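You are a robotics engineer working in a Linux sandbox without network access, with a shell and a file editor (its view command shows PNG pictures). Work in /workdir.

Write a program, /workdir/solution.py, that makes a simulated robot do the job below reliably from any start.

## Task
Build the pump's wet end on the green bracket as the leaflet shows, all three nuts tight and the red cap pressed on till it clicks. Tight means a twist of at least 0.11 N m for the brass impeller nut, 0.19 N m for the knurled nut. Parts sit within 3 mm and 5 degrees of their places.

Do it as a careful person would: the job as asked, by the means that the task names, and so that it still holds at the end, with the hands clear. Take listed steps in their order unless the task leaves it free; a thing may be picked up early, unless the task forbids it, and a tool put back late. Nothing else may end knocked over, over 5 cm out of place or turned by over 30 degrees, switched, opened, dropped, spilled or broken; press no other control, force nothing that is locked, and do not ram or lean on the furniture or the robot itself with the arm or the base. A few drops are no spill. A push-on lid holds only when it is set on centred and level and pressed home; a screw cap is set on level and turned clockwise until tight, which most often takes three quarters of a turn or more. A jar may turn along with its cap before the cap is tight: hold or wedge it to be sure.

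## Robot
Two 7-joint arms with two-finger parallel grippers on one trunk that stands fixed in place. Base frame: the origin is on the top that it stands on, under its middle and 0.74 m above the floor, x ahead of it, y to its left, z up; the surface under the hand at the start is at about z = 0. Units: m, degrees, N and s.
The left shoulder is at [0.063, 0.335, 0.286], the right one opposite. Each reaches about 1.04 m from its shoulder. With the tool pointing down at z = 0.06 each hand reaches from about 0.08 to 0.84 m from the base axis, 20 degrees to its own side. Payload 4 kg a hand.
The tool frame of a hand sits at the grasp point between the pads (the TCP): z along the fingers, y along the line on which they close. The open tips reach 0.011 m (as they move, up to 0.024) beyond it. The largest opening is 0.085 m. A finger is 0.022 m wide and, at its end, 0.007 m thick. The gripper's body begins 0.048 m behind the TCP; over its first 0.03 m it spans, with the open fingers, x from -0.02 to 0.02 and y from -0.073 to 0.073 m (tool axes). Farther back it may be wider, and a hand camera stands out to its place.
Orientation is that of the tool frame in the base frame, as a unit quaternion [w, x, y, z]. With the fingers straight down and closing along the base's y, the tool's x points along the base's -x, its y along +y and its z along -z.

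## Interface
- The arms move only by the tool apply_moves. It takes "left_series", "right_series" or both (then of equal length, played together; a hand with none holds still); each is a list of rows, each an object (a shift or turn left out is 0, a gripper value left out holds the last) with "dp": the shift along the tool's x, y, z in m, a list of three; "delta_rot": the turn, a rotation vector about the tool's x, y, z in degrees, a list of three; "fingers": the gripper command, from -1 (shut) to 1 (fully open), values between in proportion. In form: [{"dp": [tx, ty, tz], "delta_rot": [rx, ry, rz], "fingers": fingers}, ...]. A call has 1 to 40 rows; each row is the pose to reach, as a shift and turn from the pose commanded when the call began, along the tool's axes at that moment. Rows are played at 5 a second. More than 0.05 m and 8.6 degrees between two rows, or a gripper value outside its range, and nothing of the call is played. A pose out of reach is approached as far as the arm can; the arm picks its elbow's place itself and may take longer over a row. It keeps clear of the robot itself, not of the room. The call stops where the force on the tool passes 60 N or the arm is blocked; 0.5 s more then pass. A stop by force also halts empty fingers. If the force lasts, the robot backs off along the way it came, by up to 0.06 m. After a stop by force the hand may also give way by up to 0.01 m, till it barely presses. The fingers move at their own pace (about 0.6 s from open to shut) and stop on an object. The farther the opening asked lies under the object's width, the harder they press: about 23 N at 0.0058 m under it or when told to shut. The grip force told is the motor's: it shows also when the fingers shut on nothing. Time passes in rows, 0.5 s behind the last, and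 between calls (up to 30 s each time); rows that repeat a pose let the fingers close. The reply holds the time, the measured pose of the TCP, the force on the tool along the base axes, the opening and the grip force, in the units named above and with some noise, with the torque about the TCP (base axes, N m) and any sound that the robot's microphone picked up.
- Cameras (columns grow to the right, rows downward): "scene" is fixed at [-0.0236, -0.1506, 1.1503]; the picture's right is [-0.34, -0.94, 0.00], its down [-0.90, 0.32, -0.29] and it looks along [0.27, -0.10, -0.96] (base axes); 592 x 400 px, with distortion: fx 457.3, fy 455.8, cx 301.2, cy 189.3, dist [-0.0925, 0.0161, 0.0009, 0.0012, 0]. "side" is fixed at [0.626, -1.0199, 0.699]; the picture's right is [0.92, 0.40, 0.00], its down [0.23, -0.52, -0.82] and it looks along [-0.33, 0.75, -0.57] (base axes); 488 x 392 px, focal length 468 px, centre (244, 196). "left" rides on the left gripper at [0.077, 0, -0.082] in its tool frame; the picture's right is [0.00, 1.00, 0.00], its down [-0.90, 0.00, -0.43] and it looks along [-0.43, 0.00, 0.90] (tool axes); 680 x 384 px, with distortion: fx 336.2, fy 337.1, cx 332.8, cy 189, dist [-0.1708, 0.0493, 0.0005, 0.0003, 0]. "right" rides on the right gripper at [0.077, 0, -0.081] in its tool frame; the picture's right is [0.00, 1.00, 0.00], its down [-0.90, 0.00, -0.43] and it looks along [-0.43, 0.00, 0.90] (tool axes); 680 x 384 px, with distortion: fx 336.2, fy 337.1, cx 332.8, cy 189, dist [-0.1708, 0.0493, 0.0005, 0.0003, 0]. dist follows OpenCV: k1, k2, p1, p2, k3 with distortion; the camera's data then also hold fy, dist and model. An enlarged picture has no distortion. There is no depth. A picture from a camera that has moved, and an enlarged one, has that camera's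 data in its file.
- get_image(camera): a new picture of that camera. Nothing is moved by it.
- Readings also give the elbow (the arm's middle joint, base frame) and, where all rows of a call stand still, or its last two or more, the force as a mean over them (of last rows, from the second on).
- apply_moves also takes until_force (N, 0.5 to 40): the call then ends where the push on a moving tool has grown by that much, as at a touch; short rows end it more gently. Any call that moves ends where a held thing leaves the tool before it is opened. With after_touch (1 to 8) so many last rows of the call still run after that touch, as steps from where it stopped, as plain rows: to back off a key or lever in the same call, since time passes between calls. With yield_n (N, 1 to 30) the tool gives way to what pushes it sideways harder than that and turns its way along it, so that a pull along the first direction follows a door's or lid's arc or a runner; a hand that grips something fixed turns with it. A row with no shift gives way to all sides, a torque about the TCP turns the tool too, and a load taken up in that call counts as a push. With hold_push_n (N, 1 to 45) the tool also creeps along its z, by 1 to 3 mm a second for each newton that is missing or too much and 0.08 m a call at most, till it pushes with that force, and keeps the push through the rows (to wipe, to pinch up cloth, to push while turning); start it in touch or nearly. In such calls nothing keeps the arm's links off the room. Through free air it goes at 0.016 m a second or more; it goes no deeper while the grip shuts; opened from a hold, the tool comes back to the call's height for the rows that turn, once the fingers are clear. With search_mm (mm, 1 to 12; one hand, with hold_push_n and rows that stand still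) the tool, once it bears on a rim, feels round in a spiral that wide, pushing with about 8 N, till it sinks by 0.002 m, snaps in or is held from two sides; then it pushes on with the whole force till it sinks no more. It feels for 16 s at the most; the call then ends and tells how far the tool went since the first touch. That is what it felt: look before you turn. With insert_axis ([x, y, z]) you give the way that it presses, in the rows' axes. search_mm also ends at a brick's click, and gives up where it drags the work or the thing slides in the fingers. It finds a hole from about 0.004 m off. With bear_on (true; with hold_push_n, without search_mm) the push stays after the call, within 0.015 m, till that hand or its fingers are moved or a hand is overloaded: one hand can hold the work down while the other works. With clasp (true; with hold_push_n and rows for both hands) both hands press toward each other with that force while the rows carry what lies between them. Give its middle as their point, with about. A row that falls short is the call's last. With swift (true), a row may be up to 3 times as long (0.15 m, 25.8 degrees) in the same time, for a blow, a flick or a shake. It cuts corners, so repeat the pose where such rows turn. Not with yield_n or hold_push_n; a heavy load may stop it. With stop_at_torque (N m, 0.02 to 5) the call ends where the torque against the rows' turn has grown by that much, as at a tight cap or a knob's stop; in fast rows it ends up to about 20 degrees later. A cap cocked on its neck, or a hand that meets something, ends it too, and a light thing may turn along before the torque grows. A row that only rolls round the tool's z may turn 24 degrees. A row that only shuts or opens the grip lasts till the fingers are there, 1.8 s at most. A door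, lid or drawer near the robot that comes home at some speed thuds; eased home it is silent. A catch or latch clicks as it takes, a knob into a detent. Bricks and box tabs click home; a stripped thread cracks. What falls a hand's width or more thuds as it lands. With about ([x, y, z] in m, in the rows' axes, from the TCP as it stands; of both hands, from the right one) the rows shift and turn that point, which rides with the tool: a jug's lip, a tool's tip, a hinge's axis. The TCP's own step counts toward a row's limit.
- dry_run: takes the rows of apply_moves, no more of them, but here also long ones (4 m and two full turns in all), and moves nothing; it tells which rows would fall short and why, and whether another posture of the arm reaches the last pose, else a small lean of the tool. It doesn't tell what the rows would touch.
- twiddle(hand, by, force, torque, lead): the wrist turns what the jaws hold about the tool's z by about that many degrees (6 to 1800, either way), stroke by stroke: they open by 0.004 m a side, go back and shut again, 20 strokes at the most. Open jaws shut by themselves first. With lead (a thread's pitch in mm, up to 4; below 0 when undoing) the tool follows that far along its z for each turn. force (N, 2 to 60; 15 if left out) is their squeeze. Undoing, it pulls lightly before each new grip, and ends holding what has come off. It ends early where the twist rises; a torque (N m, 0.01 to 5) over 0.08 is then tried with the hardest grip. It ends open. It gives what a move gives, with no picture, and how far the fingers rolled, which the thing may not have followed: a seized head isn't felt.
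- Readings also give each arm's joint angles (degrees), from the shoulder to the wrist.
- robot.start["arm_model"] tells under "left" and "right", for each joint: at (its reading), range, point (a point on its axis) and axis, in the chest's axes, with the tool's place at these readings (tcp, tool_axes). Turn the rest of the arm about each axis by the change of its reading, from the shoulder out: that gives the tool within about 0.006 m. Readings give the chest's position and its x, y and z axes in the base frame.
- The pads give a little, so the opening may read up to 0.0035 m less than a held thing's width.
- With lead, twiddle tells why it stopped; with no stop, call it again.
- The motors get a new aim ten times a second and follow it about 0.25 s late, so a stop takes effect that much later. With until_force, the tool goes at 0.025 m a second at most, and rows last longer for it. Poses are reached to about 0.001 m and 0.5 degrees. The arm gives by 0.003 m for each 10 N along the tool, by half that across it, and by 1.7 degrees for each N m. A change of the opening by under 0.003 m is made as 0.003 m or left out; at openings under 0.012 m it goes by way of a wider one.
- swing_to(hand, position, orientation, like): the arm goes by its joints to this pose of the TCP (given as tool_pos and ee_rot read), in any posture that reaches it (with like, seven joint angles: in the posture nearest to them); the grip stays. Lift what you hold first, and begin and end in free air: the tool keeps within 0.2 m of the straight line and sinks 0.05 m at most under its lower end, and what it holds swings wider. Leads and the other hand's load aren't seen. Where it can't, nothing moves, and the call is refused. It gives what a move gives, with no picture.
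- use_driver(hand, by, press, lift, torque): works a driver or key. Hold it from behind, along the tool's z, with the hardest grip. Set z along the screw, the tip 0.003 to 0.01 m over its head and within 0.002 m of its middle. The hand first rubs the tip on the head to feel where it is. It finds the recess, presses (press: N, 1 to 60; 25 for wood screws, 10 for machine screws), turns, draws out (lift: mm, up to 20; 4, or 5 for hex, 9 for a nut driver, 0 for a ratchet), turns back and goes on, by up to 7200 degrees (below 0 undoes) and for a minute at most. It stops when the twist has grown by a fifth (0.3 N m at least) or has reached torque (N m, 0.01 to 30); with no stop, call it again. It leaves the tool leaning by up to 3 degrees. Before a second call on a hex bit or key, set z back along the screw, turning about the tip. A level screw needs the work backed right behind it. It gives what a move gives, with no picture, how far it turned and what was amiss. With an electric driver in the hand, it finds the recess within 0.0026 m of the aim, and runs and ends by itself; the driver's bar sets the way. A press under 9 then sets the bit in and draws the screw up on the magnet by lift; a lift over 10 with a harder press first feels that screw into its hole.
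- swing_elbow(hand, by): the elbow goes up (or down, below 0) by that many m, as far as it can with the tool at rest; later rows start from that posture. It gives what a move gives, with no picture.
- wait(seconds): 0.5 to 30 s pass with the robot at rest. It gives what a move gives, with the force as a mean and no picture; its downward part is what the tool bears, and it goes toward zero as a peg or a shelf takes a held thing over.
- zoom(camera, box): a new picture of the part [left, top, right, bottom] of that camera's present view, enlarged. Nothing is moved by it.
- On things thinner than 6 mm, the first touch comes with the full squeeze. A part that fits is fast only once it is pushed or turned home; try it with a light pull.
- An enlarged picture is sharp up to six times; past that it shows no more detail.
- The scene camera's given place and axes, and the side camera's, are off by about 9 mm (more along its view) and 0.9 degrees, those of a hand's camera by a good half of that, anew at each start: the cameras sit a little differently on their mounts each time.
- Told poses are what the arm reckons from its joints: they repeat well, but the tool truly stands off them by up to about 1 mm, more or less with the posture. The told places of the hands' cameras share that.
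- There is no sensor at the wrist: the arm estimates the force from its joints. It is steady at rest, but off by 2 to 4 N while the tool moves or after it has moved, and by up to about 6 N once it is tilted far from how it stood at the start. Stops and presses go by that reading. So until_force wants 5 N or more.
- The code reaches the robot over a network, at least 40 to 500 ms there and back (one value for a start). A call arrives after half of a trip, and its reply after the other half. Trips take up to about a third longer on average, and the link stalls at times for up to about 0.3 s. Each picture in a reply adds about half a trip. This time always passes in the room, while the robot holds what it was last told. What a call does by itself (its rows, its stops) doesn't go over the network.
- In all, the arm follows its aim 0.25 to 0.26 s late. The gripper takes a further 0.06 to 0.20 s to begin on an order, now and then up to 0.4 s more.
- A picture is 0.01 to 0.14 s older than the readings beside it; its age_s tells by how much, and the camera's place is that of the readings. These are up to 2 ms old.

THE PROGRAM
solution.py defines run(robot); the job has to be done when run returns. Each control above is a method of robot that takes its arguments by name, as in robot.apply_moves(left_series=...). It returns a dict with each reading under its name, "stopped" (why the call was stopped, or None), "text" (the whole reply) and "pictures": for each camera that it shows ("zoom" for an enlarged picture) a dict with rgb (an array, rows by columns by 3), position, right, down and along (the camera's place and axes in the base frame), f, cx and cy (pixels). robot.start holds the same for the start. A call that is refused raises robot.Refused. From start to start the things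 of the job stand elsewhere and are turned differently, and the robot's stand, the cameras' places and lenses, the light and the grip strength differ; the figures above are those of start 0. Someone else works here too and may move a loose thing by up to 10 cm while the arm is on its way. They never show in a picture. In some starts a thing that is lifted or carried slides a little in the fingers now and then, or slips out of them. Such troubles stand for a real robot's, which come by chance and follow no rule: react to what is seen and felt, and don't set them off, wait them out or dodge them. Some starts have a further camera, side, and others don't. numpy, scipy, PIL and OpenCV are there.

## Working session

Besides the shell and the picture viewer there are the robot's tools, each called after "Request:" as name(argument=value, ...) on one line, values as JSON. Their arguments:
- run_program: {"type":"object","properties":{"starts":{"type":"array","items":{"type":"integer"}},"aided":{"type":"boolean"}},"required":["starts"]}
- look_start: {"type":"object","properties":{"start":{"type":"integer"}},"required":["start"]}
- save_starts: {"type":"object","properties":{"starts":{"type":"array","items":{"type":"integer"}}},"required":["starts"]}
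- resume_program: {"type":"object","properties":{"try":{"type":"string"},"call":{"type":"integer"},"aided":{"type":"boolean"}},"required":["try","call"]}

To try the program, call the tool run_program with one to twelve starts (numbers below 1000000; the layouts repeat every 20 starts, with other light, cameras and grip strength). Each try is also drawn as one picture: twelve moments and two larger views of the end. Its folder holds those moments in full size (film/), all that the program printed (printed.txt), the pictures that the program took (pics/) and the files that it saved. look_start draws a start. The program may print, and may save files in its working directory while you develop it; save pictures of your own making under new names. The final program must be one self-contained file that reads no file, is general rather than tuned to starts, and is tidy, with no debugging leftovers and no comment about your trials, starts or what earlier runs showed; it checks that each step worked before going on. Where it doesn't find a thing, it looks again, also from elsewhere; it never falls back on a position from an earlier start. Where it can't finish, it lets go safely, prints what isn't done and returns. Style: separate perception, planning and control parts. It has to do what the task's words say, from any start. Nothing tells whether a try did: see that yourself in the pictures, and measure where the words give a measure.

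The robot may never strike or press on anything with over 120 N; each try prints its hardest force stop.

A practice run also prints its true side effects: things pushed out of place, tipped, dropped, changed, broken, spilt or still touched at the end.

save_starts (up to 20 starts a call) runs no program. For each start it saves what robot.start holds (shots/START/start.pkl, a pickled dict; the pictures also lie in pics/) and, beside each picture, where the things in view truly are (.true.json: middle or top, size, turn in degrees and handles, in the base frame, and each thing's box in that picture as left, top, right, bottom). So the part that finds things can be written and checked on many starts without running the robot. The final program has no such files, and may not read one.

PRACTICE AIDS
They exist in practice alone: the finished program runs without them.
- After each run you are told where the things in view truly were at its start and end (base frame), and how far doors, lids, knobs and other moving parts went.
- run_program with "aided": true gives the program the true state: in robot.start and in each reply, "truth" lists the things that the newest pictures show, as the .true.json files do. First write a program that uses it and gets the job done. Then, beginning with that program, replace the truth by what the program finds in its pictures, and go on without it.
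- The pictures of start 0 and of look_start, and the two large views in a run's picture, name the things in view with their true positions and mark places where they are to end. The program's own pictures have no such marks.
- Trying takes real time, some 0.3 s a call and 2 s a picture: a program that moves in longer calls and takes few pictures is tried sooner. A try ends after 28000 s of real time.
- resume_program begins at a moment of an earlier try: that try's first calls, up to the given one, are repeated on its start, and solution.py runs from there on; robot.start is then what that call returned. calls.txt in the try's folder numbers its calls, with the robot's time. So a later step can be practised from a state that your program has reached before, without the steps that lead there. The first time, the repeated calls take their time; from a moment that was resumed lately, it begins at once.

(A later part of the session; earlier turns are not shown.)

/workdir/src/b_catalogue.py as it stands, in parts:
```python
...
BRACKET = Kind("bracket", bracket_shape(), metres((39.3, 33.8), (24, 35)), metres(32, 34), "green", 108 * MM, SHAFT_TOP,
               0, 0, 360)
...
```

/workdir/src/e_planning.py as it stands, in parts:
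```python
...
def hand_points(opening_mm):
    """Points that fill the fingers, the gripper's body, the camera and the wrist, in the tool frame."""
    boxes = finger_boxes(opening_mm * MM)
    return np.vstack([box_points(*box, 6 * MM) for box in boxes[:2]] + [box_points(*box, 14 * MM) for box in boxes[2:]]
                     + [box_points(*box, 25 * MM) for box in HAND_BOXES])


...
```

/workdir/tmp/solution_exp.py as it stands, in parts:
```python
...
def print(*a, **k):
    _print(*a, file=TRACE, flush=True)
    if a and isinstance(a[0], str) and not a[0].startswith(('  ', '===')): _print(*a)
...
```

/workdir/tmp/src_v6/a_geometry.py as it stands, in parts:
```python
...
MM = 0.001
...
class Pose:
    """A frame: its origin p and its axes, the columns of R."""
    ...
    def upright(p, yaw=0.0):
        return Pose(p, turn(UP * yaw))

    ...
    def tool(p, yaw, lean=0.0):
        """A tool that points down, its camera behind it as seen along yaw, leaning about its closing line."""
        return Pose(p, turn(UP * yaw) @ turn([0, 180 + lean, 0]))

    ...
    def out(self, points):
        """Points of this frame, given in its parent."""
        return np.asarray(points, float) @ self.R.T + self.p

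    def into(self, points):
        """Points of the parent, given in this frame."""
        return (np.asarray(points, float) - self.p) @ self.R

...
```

```bash
cd /workdir && grep -an "force" runs/041_start84/trace.txt | cut -c1-200 | head -20; echo; grep -an "force" runs/041_start88/trace.txt | cut -c1-200 | head; cat tmp/exp3.py; cat dev/foot.py; cat dev/build.sh
```

```text
43:  #51 t=67.5 apply l n=3 {'until_force': 8} p=[437.7, 530.3, 35.0] yaw=-79.2 F=[-0.3, -1.9, 1.5] w=30.1 q=[-10, 41, 26, 110, -30, 35, -46] 
66:  #80 t=100.5 apply l n=3 {'until_force': 8} p=[279.8, 123.8, 47.6] yaw=62.7 F=[-0.4, -4.1, 2.2] w=30.4 q=[68, 32, 19, 129, 2, 25, 64] 
72:  #87 t=109.8 apply l n=6 {'until_force': 6} p=[337.2, -104.8, 37.7] yaw=122.5 F=[-0.3, -2.1, 2.3] w=17.6 q=[72, 55, 27, 77, -23, 66, 17] {'stopped': 'stopped in row 6 (left hand): the force on the
83:  #98 t=120.7 apply l n=3 {'until_force': 8} p=[336.7, -106.2, 35.3] yaw=122.8 F=[-1.4, -3.1, 1.7] w=30.1 q=[73, 48, 26, 92, -26, 46, 21] 
90:  #106 t=128.0 apply l n=6 {'until_force': 6} p=[339.1, -107.9, 35.8] yaw=122.7 F=[-0.5, -1.7, 5.4] w=17.6 q=[73, 49, 26, 90, -26, 49, 21] 
101:  #117 t=141.8 apply l n=3 {'until_force': 8} p=[391.1, 352.3, 24.9] yaw=105.2 F=[-1.4, -1.3, 1.7] w=38.1 q=[8, 35, 16, 129, -28, 20, 106] 
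791:  #1087 t=1246.5 apply l n=4 {'until_force': 8} p=[453.4, 261.9, 28.2] yaw=105.2 F=[-0.7, -3.4, 2.1] w=72.3 q=[32, 45, 16, 105, 8, 44, 49] 
888:  #1254 t=1459.8 apply l n=4 {'until_force': 8} p=[254.9, -213.9, 27.8] yaw=134.8 F=[0.5, -2.0, 0.9] w=72.3 q=[61, 69, -15, 46, 6, 85, -26] 
895:  #1262 t=1469.8 apply l n=6 {'until_force': 6} p=[506.4, -70.9, 27.9] yaw=152.6 F=[-2.1, -2.2, 4.1] w=59.2 q=[37, 74, -9, 33, 4, 94, -15] 
905:  #1272 t=1481.8 apply l n=3 {'until_force': 8} p=[448.4, 167.0, 27.1] yaw=127.3 F=[1.0, -3.4, 2.0] w=36.5 q=[14, 40, -12, 111, 16, 30, 16] 
929:  #1302 t=1514.3 apply l n=3 {'until_force': 8} p=[253.4, -196.9, 27.4] yaw=110.1 F=[1.6, -3.5, 3.6] w=36.5 q=[51, 57, -36, 80, 37, 55, -26] 
936:  #1310 t=1526.1 apply l n=6 {'until_force': 6} p=[409.7, 374.9, 27.5] yaw=-172.5 F=[-1.3, -3.2, 2.2] w=24.8 q=[-19, 36, -15, 124, 24, 23, -24] {'stopped': 'stopped in row 6 (left hand): the force
947:  #1321 t=1538.4 apply l n=3 {'until_force': 8} p=[204.7, 297.2, 28.5] yaw=-165.0 F=[-0.9, -3.5, 2.1] w=53.1 q=[-18, 43, -22, 135, 11, 34, -28] 
953:  #1328 t=1549.3 apply l n=6 {'until_force': 6} p=[409.6, 539.5, 28.0] yaw=-104.4 F=[-2.2, -3.5, 7.4] w=40.8 q=[-48, 53, -9, 89, -10, 64, -28] 
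962:  #1337 t=1558.2 apply l n=3 {'until_force': 8} p=[408.5, 535.2, 25.6] yaw=-89.6 F=[1.3, -2.1, 2.9] w=52.8 q=[-28, 38, 4, 114, -5, 28, -55] 
987:  #1367 t=1597.7 apply l n=3 {'until_force': 8} p=[362.8, -202.0, 24.3] yaw=-150.1 F=[0.1, -1.6, 1.4] w=52.5 q=[34, 68, -25, 60, -12, 64, -69] 
996:  #1376 t=1613.9 apply l n=6 {'until_force': 6} p=[402.7, 583.2, 27.4] yaw=125.6 F=[-0.9, -2.5, 3.1] w=40.8 q=[-95, 73, -56, 97, 15, 49, 101] 
1010:  #1389 t=1635.2 apply l n=5 {'until_force': 8} p=[412.0, 568.7, 36.2] yaw=123.7 F=[-1.0, -1.9, 0.6] w=52.8 q=[5, 50, 25, 105, 21, 42, 53] 
1017:  #1396 t=1648.9 apply l n=6 {'until_force': 6} p=[232.0, -97.4, 23.5] yaw=35.3 F=[-1.1, -1.3, 5.3] w=40.8 q=[24, 58, -24, 102, -37, 42, 137] 
1027:  #1406 t=1664.5 apply l n=3 {'until_force': 8} p=[220.9, -106.6, 25.5] yaw=154.9 F=[0.5, -2.2, 1.0] w=52.8 q=[102, 54, 53, 104, -54, 52, 2] 

56:  #67 t=119.2 apply r n=3 {'until_force': 8} p=[314.4, 319.7, 35.4] yaw=-118.7 F=[-1.0, -0.6, 0.0] w=29.7 q=[68, 70, -2, 36, 2, 74, -8] 
78:  #95 t=166.0 apply r n=3 {'until_force': 8} p=[285.8, -68.3, 35.4] yaw=81.4 F=[-1.0, -1.3, 0.0] w=30.5 q=[45, 34, -5, 125, 8, 22, -155] 
86:  #104 t=182.6 apply r n=6 {'until_force': 6} p=[303.3, 264.2, 35.7] yaw=-112.4 F=[-0.7, -1.6, 4.5] w=17.6 q=[54, 66, -37, 55, 36, 69, -18] 
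96:  #114 t=196.1 apply r n=3 {'until_force': 8} p=[422.6, 148.6, 24.8] yaw=-164.9 F=[-0.3, -0.9, 0.9] w=38.1 q=[40, 59, -27, 70, 28, 57, -56] 
124:  #148 t=244.9 apply r n=4  p=[294.3, 209.9, 63.8] yaw=-61.4 F=[-0.7, -1.0, 1.8] w=38.4 q=[29, 61, -56, 86, 46, 46, 26] {'stopped': 'stopped in row 3 (right hand): the force on the tool passed its
128:  #151 t=249.5 apply r n=4 {'until_force': 8} p=[295.0, 210.4, 64.0] yaw=-61.6 F=[-1.8, -0.8, 0.4] w=38.4 q=[30, 60, -56, 87, 46, 45, 26] {'stopped': 'stopped in row 2 (right hand): the force on t
131:  #154 t=253.2 apply r n=5 {'until_force': 8} p=[295.1, 210.3, 63.8] yaw=-61.5 F=[-2.1, -1.5, 1.4] w=38.4 q=[30, 60, -56, 87, 46, 45, 26] {'stopped': 'stopped in row 2 (right hand): the force on t
143:  #164 t=272.6 apply r n=4 {'until_force': 8} p=[290.5, 213.2, 29.8] yaw=-61.3 F=[-1.4, -1.5, 1.6] w=38.4 q=[74, 65, -1, 52, 15, 78, 39] {'stops so far': '1, the hardest at 61 N'}
150:  #171 t=286.2 apply r n=6 {'until_force': 6} p=[82.5, 105.2, 24.3] yaw=-1.4 F=[-1.4, -1.1, 2.4] w=25.5 q=[47, 59, -22, 96, -27, 53, 138] {'stopped': 'stopped in row 6 (right hand): the force on t
161:  #182 t=304.2 apply r n=3 {'until_force': 8} p=[73.0, 105.0, 25.2] yaw=-136.6 F=[-0.7, -1.3, 0.5] w=37.5 q=[110, 44, 33, 110, -38, 38, -10] {'stops so far': '1, the hardest at 61 N'}
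# dev only: drop parts on edges and on other parts, and get them back
ATTEMPTS = 6
def _run(robot):
    job = Job(robot); job.prepare(); room, crew = job.room, job.crew; rng = np.random.default_rng(int(time.time()))
    quiet = globals()['print']
    def hush(*a, **k):
        if a and str(a[0]).startswith('Trouble'): notes.append(a[0].split(': ')[-1][:22]); a = ('  ' + a[0],)
        quiet(*a, **k)
    globals()['print'] = hush
    for kind in ORDER:
        notes = []
        things = room.known(kind)
        if not things: continue
        others = [things[i] for i in rng.permutation(len(things))[1:]]
        for t in others: room.loose.remove(t); room.built.append(t)
        try:
            hand = job.persist('first', lambda: job.picker.fetch(kind)); notes = []
            r = min(kind.radius, .03)
            for _ in range(400):
                if rng.random() < .6:
                    axis = rng.integers(2); p = np.array([rng.uniform(-.09, .09), rng.uniform(-.06, .06), 0])
                    p[axis] = rng.choice([-1, 1]) * (PLATE[1, axis] + rng.uniform(-1.2, .8) * r); p = hand.bracket.out(p)
                else:
                    o = room.known()[rng.integers(len(room.known()))]; p = o.pose.p + direction(rng.uniform(0, 360)) * (min(o.kind.radius, .03) + rng.uniform(.1, .8) * r)
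                goal = tool_over(hand.held, Pose(p * [1, 1, 0] + UP * rng.uniform(.015, .09)), rng.uniform(0, 360))
                if hand.arm.slack(goal) > 5 and room.clearance(goal.out(hand.body)) > 0.004 and crew.try_to_go(hand, goal): break
            hand.let_go(); job.get_clear(); hand.follow([hand.aim], rest=8)
            hand.look(); T = list(TRUTH['things'] if isinstance(TRUTH, dict) else TRUTH); job.scout.fixed_view('scene'); T += list(TRUTH['things'] if isinstance(TRUTH, dict) else TRUTH)
            key = {'seal chamber': 'chamber', 'inlet cover': 'cover'}.get(kind.name, kind.name.split()[0])
            T = [t for t in T if key in t['name'] and not (key == 'impeller' and 'nut' in t['name']) and all(length((np.array(t['centre']) - o.pose.p)[:2]) > 0.008 for o in others)]
            where = f"{(hand.bracket.into(T[0]['centre']) * 1e3).round().astype(int).tolist()} tilt {T[0]['tilt']}" if T else 'unseen'
            print('=== drop', kind.name, where, 'call', crew.link.count)
            try:
                hand = job.persist('again', lambda: job.picker.fetch(kind)); job.fitter.check_load(hand); result = 'ok'
                job.picker.set_down(hand)
            except Trouble as trouble:
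                result = f'FAILED {trouble}'; job.get_clear()
                room.loose = [t for t in room.loose if t.kind.part is not kind]
                room.built.append(Thing(kind, Pose(np.array(T[0]['centre']) * [1, 1, 0] if T else [9, 9, 0])))
            _print('D', key, where, result, notes)
        except Trouble as trouble:
            _print('T', kind.name, trouble); job.get_clear()
        for t in others: room.built.remove(t); room.loose.append(t)
        room.misses.clear()
import sys, os
VERBOSE = True
_call = Link.call
def call(self, name, **a):
    t = time.time()
    r = _call(self, name, **a); self.count = getattr(self, 'count', 0) + 1
    if r.get('truth'): globals()['TRUTH'] = r['truth']
    if name in ('zoom', 'get_image', 'wait'): return r
    if name == 'dry_run':
        if 'short' in r['text']: print(f'  #{self.count} dry', r['text'][:200])
        return r
    s = a.get('hand') or [k for k in a if k.endswith('_series')][0][:-7]
    o = {k: (round(v, 2) if isinstance(v, float) else v) for k, v in a.items() if not k.endswith('_series') and k not in ('hand', 'position', 'orientation', 'like')}
    w, x, y, z = r[s+'_ee_rot']; P = Pose(r[s+'_tool_pos'], Rotation.from_quat([x, y, z, w]).as_matrix())
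    e = {k: (v[:110] if isinstance(v, str) else v) for k, v in extra(r).items()}
    e.update({k: v for k, v in r.items() if 'out of reach' in k})
    e = {k: v for k, v in e.items() if 'joints allow' not in k}
    print(f"  #{self.count} t={r['time']} {name[:5]} {s[0]} n={len(a.get(s+'_series', []))} {o or ''} p={(P.p*1e3).round(1).tolist()} yaw={wrap(P.yaw):.1f} F={r[s+'_force']} w={r[s+'_grip_width']*1e3:.1f} q={np.round(r[s+'_joint angles']).astype(int).tolist()} {e or ''}")
    return r
Link.call = call
def show(t): return 'None' if t is None else f"{t.kind.name}{round(t.kind.attitude.tilt) or ''} {(t.pose.p*1e3).round(1).tolist()} yaw={wrap(t.pose.yaw):.1f} tilt={min(t.pose.tilt,180-t.pose.tilt):.1f} s={t.score:.2f}"
def P2(p): return (p.p, p.R)
def wrapf(name, after):
    f = globals()[name]
    def g(*a, **k):
        r = f(*a, **k); after(r, *a, **k); return r
    globals()[name] = g
def a_rec(r, view, guesses, *a, **k):
    print('  recognise', [(g.kind.name[:5], round(g.score, 2)) for g in guesses[:2]], (guesses[0].pose.p[:2]*1e3).round().tolist(), '->', show(r), true_near(r.kind, r.pose) if r else true_near(guesses[0].kind, guesses[0].pose))
    pack('rec', view, guesses=[(g.kind.name, P2(g.pose), g.score) for g in guesses], **(dict(kind=r.kind.name, lie=round(r.kind.attitude.tilt), pose=P2(r.pose), score=r.score) if r else {}))
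wrapf('recognise', a_rec)
TRUTH = None
def true_near(kind, pose):
    T = TRUTH['things'] if isinstance(TRUTH, dict) else TRUTH or []
    mid = pose.out([0, 0, kind.height / 2])
    T = [t for t in T if {'seal chamber': 'chamber', 'inlet cover': 'cover'}.get(kind.name, kind.name.split()[0]) in t['name']]
    if not T: return ''
    t = min(T, key=lambda t: length(np.array(t['centre']) - mid))
    return f" | true-est {((np.array(t['centre']) - mid)*1e3).round(1).tolist()} tilt {t.get('tilt')}"
def a_held(r, view, thing):
    print('  held', show(r), 'was', (thing.pose.p*1e3).round(1).tolist(), round(wrap(thing.pose.yaw), 1), true_near(r.kind, view.tool @ r.pose)); pack('held', view, kind=r.kind.name, pose=P2(view.tool @ r.pose), score=r.score, before=P2(thing.pose))
wrapf('fit_held', a_held)
def a_seat(r, view, kind, seat, others):
    print('  seated', show(r), 'off', ((r.pose.p-seat.p)*1e3).round(1).tolist(), true_near(kind, r.pose)); pack('seated', view, kind=r.kind.name, pose=P2(r.pose), score=r.score, seat=P2(seat), others=[(o.kind.name, P2(o.pose)) for o in others])
wrapf('fit_seated', a_seat)
def a_cal(r, view, shape, near, span):
    print('  cal', show(r)); pack('cal', view, kind='bracket', pose=P2(r.pose), score=r.score, near=P2(near))
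wrapf('fit_bracket_closely', a_cal)
def a_refit(r, view, shape, known):
    print('  refit', ((r.p-known.p)*1e3).round(2).tolist(), round(wrap(r.yaw-known.yaw), 2), round(match_score([view], shape, r), 2)); pack('refit', view, kind='bracket', pose=P2(r), known=P2(known))
wrapf('refit_bracket', a_refit)
wrapf('solve_mount', lambda r, *a: print('  mount', r[0].p*1e3, rotvec_of(r[0].R), 'bracket', r[1].p*1e3, round(wrap(r[1].yaw), 2), 'miss', round(r[2]*1e3, 2)))
def a_fb(r, views):
    print('  find_bracket', None if r is None else (r.p*1e3, round(wrap(r.yaw), 1)))
    for v in views: pack('fb', v)
wrapf('find_bracket', a_fb)
def a_leaf(r, views, near, span, turns):
    print('  leaflet', r[0].p*1e3, round(wrap(r[0].yaw), 1), round(r[1], 2))
    if span > .1:
        for v in views: pack('leaf', v, near=P2(near))
wrapf('fit_leaflet', a_leaf)
_scan = Scout.scan
def scan(self, hand, views):
    for v in views: pack('scan', v, leaflet=P2(self.room.leaflet), bracket=P2(self.room.bracket))
    t = time.time(); _scan(self, hand, views)
    print('  scan', len(views), round(time.time()-t, 1), 's; missing', {k.name: self.missing(k) for k in PARTS if self.missing(k)})
Scout.scan = scan
_sc = Picker.spot_closely
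def spot_closely(self, hand, grasp):
    g = _sc(self, hand, grasp); print('  close', show(g.thing), true_near(g.thing.kind, g.thing.pose)); return g
Picker.spot_closely = spot_closely
_take = Picker.take
def take(self, hand, grasp):
    print(f'  take {grasp.side} lean={grasp.lean} yaw={wrap(grasp.yaw):.0f} cost={grasp.cost:.0f} suits={grasp.suits}'); return _take(self, hand, grasp)
Picker.take = take
_do = Job.do
def do(self, step):
    print(f'=== step {STEPS.index(step)} {step.kind.name} call {self.crew.link.count} real {time.time()-T0:.0f}')
    snapshot(self, STEPS.index(step))
    _do(self, step)
Job.do = do
def snapshot(job, i):
    r = job.room; th = lambda L: [(t.kind.name, P2(t.pose), t.score) for t in L]
    pickle.dump(dict(i=i, count=job.crew.link.count, bracket=P2(r.bracket), leaflet=P2(r.leaflet), cartons=dict(r.cartons), loose=th(r.loose), built=th(r.built), active=job.crew.active and job.crew.active.side,
        hands={s: dict(lens=h.lens.__dict__, told_mount=P2(h.told_mount), mount_error=P2(h.mount_error), bracket=h.bracket and P2(h.bracket), aim=P2(h.aim), opening=h.opening, parking=P2(h.arm.parking)) for s, h in job.crew.hands.items()}), open(f'state{i}.pkl', 'wb'))
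_run = run
T0 = time.time()
RESUME = globals().get('RESUME')
_print = print
TRACE = open('trace.txt', 'w')
def print(*a, **k):
    _print(*a, file=TRACE, flush=True)
    if a and isinstance(a[0], str) and not a[0].startswith(('  ', '===')): _print(*a)
def resumed(robot):
    S = pickle.load(open(RESUME, 'rb')); K = {k.name: k for k in PARTS}
    pics = {c: robot.get_image(camera=c)['pictures'][c] for c in ('left', 'right', 'scene')}
    robot.start = {**robot.start, **robot.wait(seconds=0.5), 'pictures': pics}
    def prepare(job):
        r = job.room; r.bracket, r.leaflet = Pose(*S['bracket']), Pose(*S['leaflet']); job.crew.link.count = S['count'] + 4; r.cartons.update(S.get('cartons', {}))
        r.loose[:] = [Thing(K[n], Pose(*p), *s) for n, p, *s in S['loose']]; r.built[:] = [Thing(K[n], Pose(*p)) for n, p, *s in S['built']]
        for s, h in job.crew.hands.items():
            d = S['hands'][s]; h.told_mount, h.mount_error, h.aim, h.opening = Pose(*d['told_mount']), Pose(*d['mount_error']), Pose(*d['aim']), d['opening']
            h.bracket = d['bracket'] and Pose(*d['bracket'])
        for s, h in job.crew.hands.items():
            o = job.crew.other(h); h.arm.parking = Pose(*S['hands'][s]['parking']) if 'parking' in S['hands'][s] else plan_parking(h.arm, r, o.arm)
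        for s, h in job.crew.hands.items():
            o = job.crew.other(h).arm; h.arm.neighbour = o.skeleton(o.elbow(o.posture(o.parking)), o.parking)
        job.crew.active = S['active'] and job.crew.hands[S['active']]
    Job.prepare = prepare
    do1 = Job.do
    Job.do = lambda self, step: do1(self, step) if STEPS.index(step) >= S['i'] else None
def run(robot):
    global T0; T0 = time.time()
    try:
        if RESUME: resumed(robot)
        _run(robot)
    except Exception: _print(traceback.format_exc()[-900:]); print('  ' + traceback.format_exc())
    print('real', round(time.time()-T0), 'cpu', round(time.process_time())); save()
#!/bin/bash
# usage: build.sh [dev footer files...]
cd /workdir
python - "$@" <<'P'
import glob,sys
parts=[open(f).read().strip('\n') for f in sorted(glob.glob('src/[a-z]_*.py'))+sys.argv[1:]]
open('solution.py','w').write('\n\n\n'.join(parts)+'\n')
P
python -m py_compile solution.py && wc -l solution.py
```

```bash
cd /workdir && sed -n '108,146p' runs/041_start88/trace.txt | cut -c1-330; echo; grep -an "hardest\|passed its" runs/041_start84/trace.txt | cut -c1-160 | grep -a "passed" | head
```

```text
  recognise [('ceram', 0.52)] [463.0, -129.0] -> None  | true-est [-171.5, 340.5, 8.5] tilt 93
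  recognise [('ceram', 0.51), ('ceram', 0.44)] [428.0, -227.0] -> None  | true-est [-137.2, 438.5, 8.5] tilt 93
  recognise [('ceram', 0.4), ('ceram', 0.35)] [401.0, -232.0] -> None  | true-est [-109.9, 444.1, 8.5] tilt 93
  recognise [('ceram', 0.31), ('ceram', 0.29)] [303.0, 217.0] -> ceramic seal ring92 [291.7, 212.2, 0.2] yaw=118.9 tilt=0.0 s=0.62  | true-est [-0.7, -0.2, -0.3] tilt 93
  recognise [('ceram', 0.26)] [375.0, 185.0] -> None  | true-est [-84.0, 27.5, -1.5] tilt 93
  recognise [('ceram', 0.15)] [279.0, 185.0] -> None  | true-est [12.3, 26.8, -1.5] tilt 93
  scan 4 13.4 s; missing {}
  #140 t=233.7 apply r n=18  p=[292.5, 210.4, 85.3] yaw=-61.1 F=[-0.1, -1.7, 0.2] w=38.4 q=[28, 60, -59, 86, 45, 48, 27] 
  recognise [('ceram', 0.62)] [292.0, 212.0] -> ceramic seal ring92 [291.4, 212.4, 0.3] yaw=118.8 tilt=0.0 s=0.74  | true-est [-0.4, -0.4, -0.5] tilt 93
  take right lean=20 yaw=-61 cost=299 suits=False
  scan 1 0.8 s; missing {}
  #143 t=237.2 apply r n=3  p=[293.8, 209.7, 64.0] yaw=-61.4 F=[0.4, -7.7, 13.5] w=38.4 q=[29, 62, -57, 86, 46, 46, 26] 
  #144 t=238.8 apply r n=4  p=[294.7, 209.6, 63.4] yaw=-61.5 F=[1.2, -12.1, 20.5] w=38.4 q=[29, 61, -57, 86, 47, 46, 25] 
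  #145 t=240.4 apply r n=4  p=[294.3, 210.0, 63.9] yaw=-61.4 F=[1.3, -17.7, 29.8] w=38.4 q=[29, 61, -57, 87, 46, 45, 26] 
  #146 t=242.0 apply r n=4  p=[294.3, 210.2, 64.3] yaw=-61.5 F=[2.2, -20.5, 39.9] w=38.4 q=[29, 61, -57, 87, 46, 45, 26] 
  #147 t=243.6 apply r n=4  p=[294.8, 209.8, 63.8] yaw=-61.7 F=[4.3, -22.5, 45.9] w=38.4 q=[29, 61, -56, 86, 46, 45, 26] 
  #148 t=244.9 apply r n=4  p=[294.3, 209.9, 63.8] yaw=-61.4 F=[-0.7, -1.0, 1.8] w=38.4 q=[29, 61, -56, 86, 46, 46, 26] {'stopped': 'stopped in row 3 (right hand): the force on the tool passed its limit at 61 N (the readings are from after the', 'stops so far': '1, the hardest at 61 N', 'stopped in row 3 (right hand)': 'the forc
  #149 t=246.5 apply r n=4  p=[293.9, 210.3, 64.6] yaw=-61.2 F=[-0.7, -6.2, 11.7] w=38.4 q=[29, 61, -57, 87, 46, 45, 27] {'stops so far': '1, the hardest at 61 N'}
  #150 t=248.1 apply r n=4  p=[294.5, 209.9, 64.0] yaw=-61.3 F=[1.0, -8.5, 21.3] w=38.4 q=[29, 61, -56, 86, 46, 45, 26] {'stops so far': '1, the hardest at 61 N'}
  close ceramic seal ring92 [291.4, 212.4, 0.3] yaw=118.8 tilt=0.0 s=0.74  | true-est [-0.4, -0.4, -0.5] tilt 93
  #151 t=249.5 apply r n=4 {'until_force': 8} p=[295.0, 210.4, 64.0] yaw=-61.6 F=[-1.8, -0.8, 0.4] w=38.4 q=[30, 60, -56, 87, 46, 45, 26] {'stopped': 'stopped in row 2 (right hand): the force on the tool changed by as much as was asked; the commanded pose now l', 'stops so far': '1, the hardest at 61 N', 'stopped in row 2 (right
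  #152 t=250.5 apply r n=1  p=[294.7, 210.0, 63.8] yaw=-61.3 F=[-0.8, -1.3, 0.6] w=38.4 q=[29, 61, -56, 87, 46, 45, 26] {'stops so far': '1, the hardest at 61 N'}
  #153 t=251.8 apply r n=2  p=[295.1, 210.2, 67.1] yaw=-61.5 F=[-1.0, -1.2, 0.1] w=38.4 q=[29, 60, -56, 87, 46, 45, 26] {'stops so far': '1, the hardest at 61 N'}
  #154 t=253.2 apply r n=5 {'until_force': 8} p=[295.1, 210.3, 63.8] yaw=-61.5 F=[-2.1, -1.5, 1.4] w=38.4 q=[30, 60, -56, 87, 46, 45, 26] {'stopped': 'stopped in row 2 (right hand): the force on the tool changed by as much as was asked; the commanded pose now l', 'stops so far': '1, the hardest at 61 N', 'stopped in row 2 (right
  #155 t=254.2 apply r n=1  p=[295.0, 210.1, 63.7] yaw=-61.3 F=[-1.9, -1.5, 1.1] w=38.4 q=[29, 60, -56, 87, 46, 45, 26] {'stops so far': '1, the hardest at 61 N'}
  Trouble with the again: the fingers met something.
  #156 t=256.3 apply r n=7  p=[292.0, 210.7, 199.9] yaw=-61.4 F=[-0.6, -1.5, 0.4] w=38.4 q=[27, 51, -64, 79, 37, 61, 30] {'stops so far': '1, the hardest at 61 N'}
  #157 t=258.8 apply r n=8  p=[251.8, -3.2, 420.9] yaw=-69.2 F=[-1.1, -2.4, 0.8] w=38.4 q=[12, 21, -73, 74, 21, 99, 30] {'stops so far': '1, the hardest at 61 N'}
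  #158 t=263.0 swing r n=0  p=[257.3, -5.3, 419.2] yaw=-69.2 F=[-0.4, -0.4, 1.1] w=38.4 q=[56, 9, -4, 76, 0, 95, 52] {'stops so far': '1, the hardest at 61 N'}
  #160 t=267.2 apply r n=15  p=[290.8, 213.7, 85.5] yaw=-61.3 F=[-1.1, -1.0, -0.5] w=38.4 q=[74, 61, -1, 50, 15, 84, 41] {'stops so far': '1, the hardest at 61 N'}
  recognise [('ceram', 0.74)] [291.0, 212.0] -> ceramic seal ring92 [291.3, 212.1, 0.1] yaw=118.9 tilt=0.0 s=0.69  | true-est [-0.3, -0.1, -0.2] tilt 93
  take right lean=-20 yaw=-61 cost=335 suits=False
  scan 1 0.2 s; missing {}
  #163 t=270.4 apply r n=3  p=[290.4, 213.3, 58.6] yaw=-61.3 F=[-0.1, -1.1, 0.8] w=38.4 q=[74, 63, -1, 51, 15, 81, 40] {'stops so far': '1, the hardest at 61 N'}
  close ceramic seal ring92 [291.3, 212.1, 0.1] yaw=118.9 tilt=0.0 s=0.69  | true-est [-0.3, -0.1, -0.2] tilt 93
  #164 t=272.6 apply r n=4 {'until_force': 8} p=[290.5, 213.2, 29.8] yaw=-61.3 F=[-1.4, -1.5, 1.6] w=38.4 q=[74, 65, -1, 52, 15, 78, 39] {'stops so far': '1, the hardest at 61 N'}
  #165 t=273.8 apply r n=2  p=[290.5, 213.3, 30.1] yaw=-61.3 F=[-1.3, -1.5, 1.5] w=38.4 q=[74, 65, -1, 52, 15, 78, 39] {'stops so far': '1, the hardest at 61 N'}
  close ceramic seal ring92 [291.3, 212.1, 0.1] yaw=118.9 tilt=0.0 s=0.69  | true-est [-0.3, -0.1, -0.2] tilt 93
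  #166 t=275.4 apply r n=2  p=[290.5, 213.4, 30.3] yaw=-61.3 F=[-1.6, -1.2, 1.6] w=25.5 q=[74, 65, -1, 52, 15, 78, 39] {'stops so far': '1, the hardest at 61 N'}

1414:  Trouble with the first: stopped in row 2 (left hand): the force on the tool passed its limit at 60 N (the readings are from after the stop); the commande
1424:  Trouble with the first: stopped in row 2 (right hand): the force on the tool passed its limit at 60 N (the readings are from after the stop); the command
```

```bash
cd /workdir && sed -n '1385,1430p' runs/041_start84/trace.txt | cut -c1-250; cat dev/off.py | head -50; grep -a "mount" runs/041_start88/trace.txt runs/041_start84/trace.txt | cut -c1-200
```

```text
  #1861 t=2392.2 apply l n=2  p=[397.3, 524.9, 114.7] yaw=-146.4 F=[-1.2, -2.8, -1.5] w=32.8 q=[-28, 22, 2, 123, -1, 26, -2] 
  #1863 t=2394.3 apply l n=7  p=[294.4, 536.6, 72.5] yaw=-138.8 F=[0.2, -2.3, -0.5] w=32.8 q=[-38, 29, 4, 123, -3, 36, 4] 
  #1864 t=2396.2 apply l n=6 {'until_force': 6} p=[294.3, 536.8, 52.4] yaw=-138.9 F=[0.3, -3.1, 0.0] w=32.8 q=[-39, 32, 4, 123, -4, 33, 4] {'stopped': 'stopped in row 6 (left hand): the force on the tool changed by as much as was asked; the commanded
  #1865 t=2396.9 apply l n=1  p=[294.4, 536.9, 52.6] yaw=-138.9 F=[0.3, -3.1, -0.1] w=32.8 q=[-39, 32, 4, 123, -4, 33, 4] 
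  #1866 t=2398.1 apply l n=2  p=[294.4, 537.0, 52.6] yaw=-138.9 F=[-2.1, -2.1, 0.8] w=42.4 q=[-39, 32, 4, 123, -4, 33, 4] 
  #1867 t=2399.3 apply l n=2  p=[294.3, 536.9, 107.7] yaw=-138.8 F=[0.4, -4.2, 1.7] w=42.4 q=[-38, 24, 5, 121, -3, 43, 3] 
  #1869 t=2401.5 apply l n=6  p=[292.2, 534.9, 107.5] yaw=-137.8 F=[-1.3, -3.5, 1.0] w=46.4 q=[-38, 20, 5, 128, -3, 32, 2] 
  recognise [('inlet', 1.0)] [292.0, 535.0] -> inlet cover [293.0, 534.8, -0.6] yaw=176.8 tilt=0.0 s=0.83  | true-est [1.0, 1.2, 0.6] tilt 0
  take left lean=0 yaw=-138 cost=5 suits=True
  recognise [('knurl', 0.43)] [344.0, 530.0] -> knurled nut90 [327.4, 536.2, -0.9] yaw=-4.5 tilt=0.0 s=0.31  | true-est [82.6, -161.2, -2.4] tilt 0
  recognise [('red c', 0.18)] [406.0, 533.0] -> None  | true-est [14.1, 7.7, -0.5] tilt 0
  scan 1 4.2 s; missing {'spring seal': -1, 'impeller': -1, 'diffuser ring': 2, 'knurled nut': -1, 'red cap': 1}
  #1874 t=2406.3 apply l n=3  p=[293.2, 535.0, 82.0] yaw=-137.8 F=[-0.2, -2.9, -0.3] w=46.4 q=[-38, 23, 4, 130, -4, 27, 3] 
  close inlet cover [292.9, 534.8, -0.7] yaw=176.6 tilt=0.0 s=0.83  | true-est [1.1, 1.2, 0.7] tilt 0
  #1876 t=2408.6 apply l n=5 {'until_force': 8} p=[293.1, 534.5, 51.7] yaw=-137.9 F=[-0.5, -3.6, 2.3] w=46.4 q=[-39, 28, 4, 131, -5, 20, 4] 
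  #1877 t=2409.6 apply l n=2  p=[293.3, 534.7, 51.9] yaw=-137.9 F=[-0.4, -3.5, 2.3] w=46.4 q=[-39, 28, 4, 131, -5, 20, 4] 
  close inlet cover [293.0, 534.8, -0.5] yaw=176.5 tilt=0.0 s=0.83  | true-est [1.0, 1.2, 0.5] tilt 0
  #1879 t=2411.2 apply l n=2  p=[293.2, 534.7, 51.8] yaw=-137.9 F=[-1.0, -4.3, 2.1] w=32.8 q=[-39, 28, 4, 131, -4, 20, 4] 
  #1880 t=2412.3 apply l n=2  p=[293.1, 534.9, 107.5] yaw=-137.9 F=[0.6, -0.5, -1.1] w=32.8 q=[-37, 20, 5, 128, -3, 32, 3] 
  held inlet cover [0.8, -0.3, 52.6] yaw=45.5 tilt=0.5 s=0.69 was [-0.2, 0.0, 52.3] 45.5  | true-est [0.9, 1.8, 1.2] tilt 0
  #1883 t=2415.4 apply l n=11  p=[174.8, 613.4, 72.7] yaw=-112.3 F=[0.2, -2.9, 0.5] w=32.8 q=[-58, 25, 12, 131, -12, 26, 13] 
  #1884 t=2417.2 apply l n=6 {'until_force': 6} p=[174.9, 613.7, 51.6] yaw=-112.3 F=[-0.7, -3.0, 2.8] w=32.8 q=[-60, 28, 10, 132, -14, 21, 14] 
  #1885 t=2418.3 apply l n=2  p=[174.9, 613.6, 50.4] yaw=-112.3 F=[-0.7, -2.0, 2.9] w=42.4 q=[-60, 29, 10, 132, -14, 21, 14] 
  #1886 t=2419.3 apply l n=2  p=[175.0, 612.8, 106.0] yaw=-112.2 F=[-0.3, -2.7, 2.0] w=42.4 q=[-56, 20, 15, 129, -9, 32, 10] 
  #1888 t=2426.9 apply l n=30  p=[373.7, 140.9, 92.4] yaw=84.7 F=[-0.1, -3.6, 1.1] w=36.5 q=[8, 31, -31, 118, 26, 38, 39] 
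  recognise [('knurl', 0.57)] [375.0, 141.0] -> knurled nut [375.5, 141.8, 10.2] yaw=17.4 tilt=0.0 s=0.66  | true-est [0.5, 0.2, 0.3] tilt 0
  take left lean=0 yaw=85 cost=69 suits=True
  scan 1 0.3 s; missing {'spring seal': -1, 'impeller': -1, 'diffuser ring': 2, 'red cap': 1}
  #1891 t=2429.9 apply l n=3  p=[374.8, 141.3, 89.6] yaw=84.7 F=[0.3, -3.6, 3.8] w=36.5 q=[8, 31, -31, 118, 26, 38, 39] {'stopped': 'stopped in row 2 (left hand): the force on the tool passed its limit at 60 N (the readings are from after the ', 'sto
  Trouble with the first: stopped in row 2 (left hand): the force on the tool passed its limit at 60 N (the readings are from after the stop); the commanded pose is now the measured one.
  #1892 t=2431.8 apply l n=6  p=[373.7, 140.5, 200.4] yaw=84.8 F=[-1.1, -2.6, 0.5] w=36.5 q=[1, 20, -39, 109, 15, 56, 49] {'stops so far': '1, the hardest at 60 N'}
  #1893 t=2434.4 apply l n=6  p=[397.5, 158.7, 420.8] yaw=89.0 F=[-1.1, -2.9, 2.0] w=36.5 q=[-3, 11, -38, 75, 7, 95, 57] {'stops so far': '1, the hardest at 60 N'}
  #1894 t=2440.1 swing l n=0  p=[-66.9, 601.8, 500.2] yaw=-65.0 F=[-0.9, -3.2, 1.0] w=36.5 q=[-96, 0, 20, 71, 0, 109, 0] {'stops so far': '1, the hardest at 60 N'}
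  #1895 t=2446.9 swing r n=0  p=[227.1, 12.0, 420.4] yaw=-116.2 F=[2.3, -1.0, -0.7] w=25.3 q=[62, 9, -2, 75, 0, 95, 0] {'stops so far': '1, the hardest at 60 N'}
  #1897 t=2450.4 apply r n=14  p=[376.5, 141.5, 93.4] yaw=-87.7 F=[2.6, 0.9, -0.1] w=36.8 q=[54, 47, -3, 77, 2, 57, 35] {'stops so far': '1, the hardest at 60 N'}
  recognise [('knurl', 0.66)] [375.0, 142.0] -> knurled nut [376.2, 141.6, 10.1] yaw=17.4 tilt=0.0 s=0.71  | true-est [-0.2, 0.4, 0.4] tilt 0
  take right lean=0 yaw=-88 cost=106 suits=True
  scan 1 0.3 s; missing {'spring seal': -1, 'impeller': -1, 'diffuser ring': 2, 'red cap': 1}
  #1900 t=2453.3 apply r n=3  p=[380.6, 143.5, 81.5] yaw=-87.7 F=[1.1, 1.1, 0.3] w=37.1 q=[54, 48, -3, 76, 2, 56, 35] {'stopped': 'stopped in row 2 (right hand): the force on the tool passed its limit at 60 N (the readings are from after the', 'stops
  Trouble with the first: stopped in row 2 (right hand): the force on the tool passed its limit at 60 N (the readings are from after the stop); the commanded pose is now the measured one.
  #1901 t=2455.0 apply r n=6  p=[380.3, 143.0, 200.2] yaw=-87.7 F=[1.2, 0.3, -1.6] w=37.1 q=[54, 40, -4, 68, 2, 72, 35] {'stops so far': '2, the hardest at 60 N'}
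  #1903 t=2461.2 apply r n=23  p=[376.2, 142.3, 105.5] yaw=113.0 F=[1.8, -0.1, 0.0] w=37.1 q=[74, 48, 35, 78, -28, 62, -103] {'stops so far': '2, the hardest at 60 N'}
  #1904 t=2463.1 apply r n=7  p=[376.7, 141.0, 93.8] yaw=92.5 F=[2.0, 0.6, 0.6] w=36.8 q=[76, 50, 39, 78, -33, 62, -120] {'stops so far': '2, the hardest at 60 N'}
  recognise [('knurl', 0.71)] [376.0, 142.0] -> knurled nut [376.2, 142.0, 10.5] yaw=17.0 tilt=0.0 s=0.54  | true-est [-0.2, -0.0, 0.0] tilt 0
  take right lean=0 yaw=92 cost=121 suits=True
  recognise [('red c', 0.42), ('knurl', 0.4)] [371.0, 119.0] -> None  | true-est [49.1, 421.5, -10.5] tilt 0
exec(open('/workdir/dev/ov.py').read())
class FakeRobot:
    Refused=RuntimeError
    def __init__(s,start): s.start=start
def offline(folder,i):
    n=int(folder.split('start')[1])%20
    f=[f for f in glob.glob('/workdir/shots/*/start.pkl') if int(f.split('/')[-2])%20==n][0]
    job=Job(FakeRobot(pickle.load(open(f,'rb')))); S=pickle.load(open(f'/workdir/runs/{folder}/state{i}.pkl','rb')); K=KINDS
    r = job.room; r.bracket, r.leaflet = Pose(*S['bracket']), Pose(*S['leaflet']); r.cartons.update(S.get('cartons', {}))
    r.loose[:] = [Thing(K[n], Pose(*p), *s) for n, p, *s in S['loose']]; r.built[:] = [Thing(K[n], Pose(*p)) for n, p, *s in S['built']]
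    for s, h in job.crew.hands.items():
        d = S['hands'][s]; h.told_mount, h.mount_error, h.aim, h.opening = Pose(*d['told_mount']), Pose(*d['mount_error']), Pose(*d['aim']), d['opening']
        h.bracket = d['bracket'] and Pose(*d['bracket'])
    for s, h in job.crew.hands.items(): h.arm.parking = plan_parking(h.arm, r, job.crew.other(h).arm)
    for s, h in job.crew.hands.items():
        o = job.crew.other(h).arm; h.arm.neighbour = o.skeleton(o.elbow(o.posture(o.parking)), o.parking)
    job.crew.active = S['active'] and job.crew.hands[S['active']]
    return job

FOLDERS={}
for f in sorted(glob.glob('/workdir/runs/0[12]*/state0.pkl')): FOLDERS[int(f.split('/')[-2].split('start')[1])%20]=f.split('/')[-2]
runs/041_start88/trace.txt:  mount [ 1.05 -2.81 -1.32] [-0.1  -0.03  0.06] bracket [320.83  99.71  -0.3 ] -90.03 miss 0.19
runs/041_start88/trace.txt:  mount [-0.14 -0.78 -6.96] [-0.39 -0.2   0.29] bracket [320.26  99.86  -0.17] -89.84 miss 0.22
runs/041_start84/trace.txt:  mount [-2.74 -0.76 -0.05] [-0.21  0.11 -0.29] bracket [319.48 199.4   -0.15] -90.0 miss 0.15
runs/041_start84/trace.txt:  mount [-1.36 -6.44  1.6 ] [ 0.21  0.08 -0.32] bracket [320.11 199.71   0.01] -89.95 miss 0.12
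```

```bash
cd /workdir && cat > tmp/c1.py <<'E'
exec(open('/workdir/dev/off.py').read())
np.set_printoptions(precision=1,suppress=True)
for b,t in [((320.3,99.9),Pose.tool(np.array([293.8,209.7,64.3])*MM,-61.4,20)),((319.5,199.4),Pose.tool(np.array([374.8,141.3,88])*MM,84.7,0)),((320.1,199.7),Pose.tool(np.array([376.5,141.5,85])*MM,-87.7,0))]:
    B=Pose.upright(np.array([*b,0])*MM,-90)
    print(t.into(B.out(np.array([[52,0,130],[-52,0,130],[0,0,136]])*MM))/MM)
print(len(hand_points(85)),len(hand_points(36)))
print(np.array(BRACKET.pillars)/MM)
E
python tmp/c1.py; sed -n 1,30p dev/ov.py | cut -c1-200
```

```text
[[-122.9  -54.2 -114.7]
 [ -37.1   -4.4  -83.4]
 [ -78.   -29.3 -104.7]]
[[  -1.    55.6  -42. ]
 [-104.5   65.2  -42. ]
 [ -52.7   60.4  -48. ]]
[[  8.5 -56.1 -45. ]
 [112.4 -51.9 -45. ]
 [ 60.4 -54.  -51. ]]
1026 1050
[[  0.    0.   39.3  33.8]
 [  0.    0.   46.3  12.4]
 [  0.    0.    5.5 124. ]
 [  0.    0.    4.  134.3]
 [ 52.    0.    3.  129. ]
 [ 52.    0.   12.   32. ]
 [-52.    0.    3.  129. ]
 [-52.    0.   12.   32. ]
 [  0.  -48.   13.   34. ]]
import glob,pickle,sys
src='\n\n'.join(open(f).read() for f in sorted(glob.glob(__import__('os').environ.get('SRC','/workdir/src')+'/[a-z]_*.py')))
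exec(compile(src,'solution','exec'))
np.set_printoptions(legacy='1.25',suppress=True,precision=2,linewidth=170)
def overlay(view,shape,pose,im=None,col=(0,0,255),mask=True):
    if im is None:
        im=view.rgb[:,:,::-1].copy()
        if mask:
            cs,_=cv2.findContours(1-view.clear,cv2.RETR_LIST,cv2.CHAIN_APPROX_SIMPLE); cv2.drawContours(im,cs,-1,(255,128,0),1)
    if shape is not None:
        _,px,n=view.edges(shape,pose)
        for p in px: cv2.circle(im,(int(p[0]*16),int(p[1]*16)),14,col,-1,cv2.LINE_AA,4)
    return im
def sheet(I,name='tmp/a.png',cols=3,size=(680,384),crop=None):
    I=[cv2.resize(i,size,interpolation=cv2.INTER_AREA) if i.shape[1::-1]!=size else i for i in I]
    if crop: I=[i[:,crop[0]:crop[1]] for i in I]
    while len(I)%cols: I.append(np.zeros_like(I[0]))
    cv2.imwrite('/workdir/'+name,np.vstack([np.hstack(I[i:i+cols]) for i in range(0,len(I),cols)]))
def unpack(e):
    v=View({'rgb':e['rgb'],'f':e['focal'][0],'fy':e['focal'][1],'cx':e['centre'][0]+.5,'cy':e['centre'][1]+.5,'dist':e['bend']},Pose(*e['camera']),Pose(*e['tool']) if e['tool'] else None)
    v.clear=np.unpackbits(e['clear'])[:v.clear.size].reshape(v.clear.shape).copy(); return v
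def load(run):
    return pickle.load(open(glob.glob(f'/workdir/runs/{run:03d}_*/log.pkl')[0],'rb'))
KINDS={k.name:k for k in [*PARTS,BRACKET]}
def label(im,t):
    im=im.copy(); cv2.putText(im,t,(125,16),0,.5,(0,0,0),3); cv2.putText(im,t,(125,16),0,.5,(0,255,255),1); return im
def loadall(run):
    out=[]
    for f in sorted(glob.glob(f'/workdir/runs/{run:03d}_*/log.pkl')):
        for e in pickle.load(open(f,'rb')): e['start']=int(f.split('start')[1].split('/')[0]); out.append(e)
```

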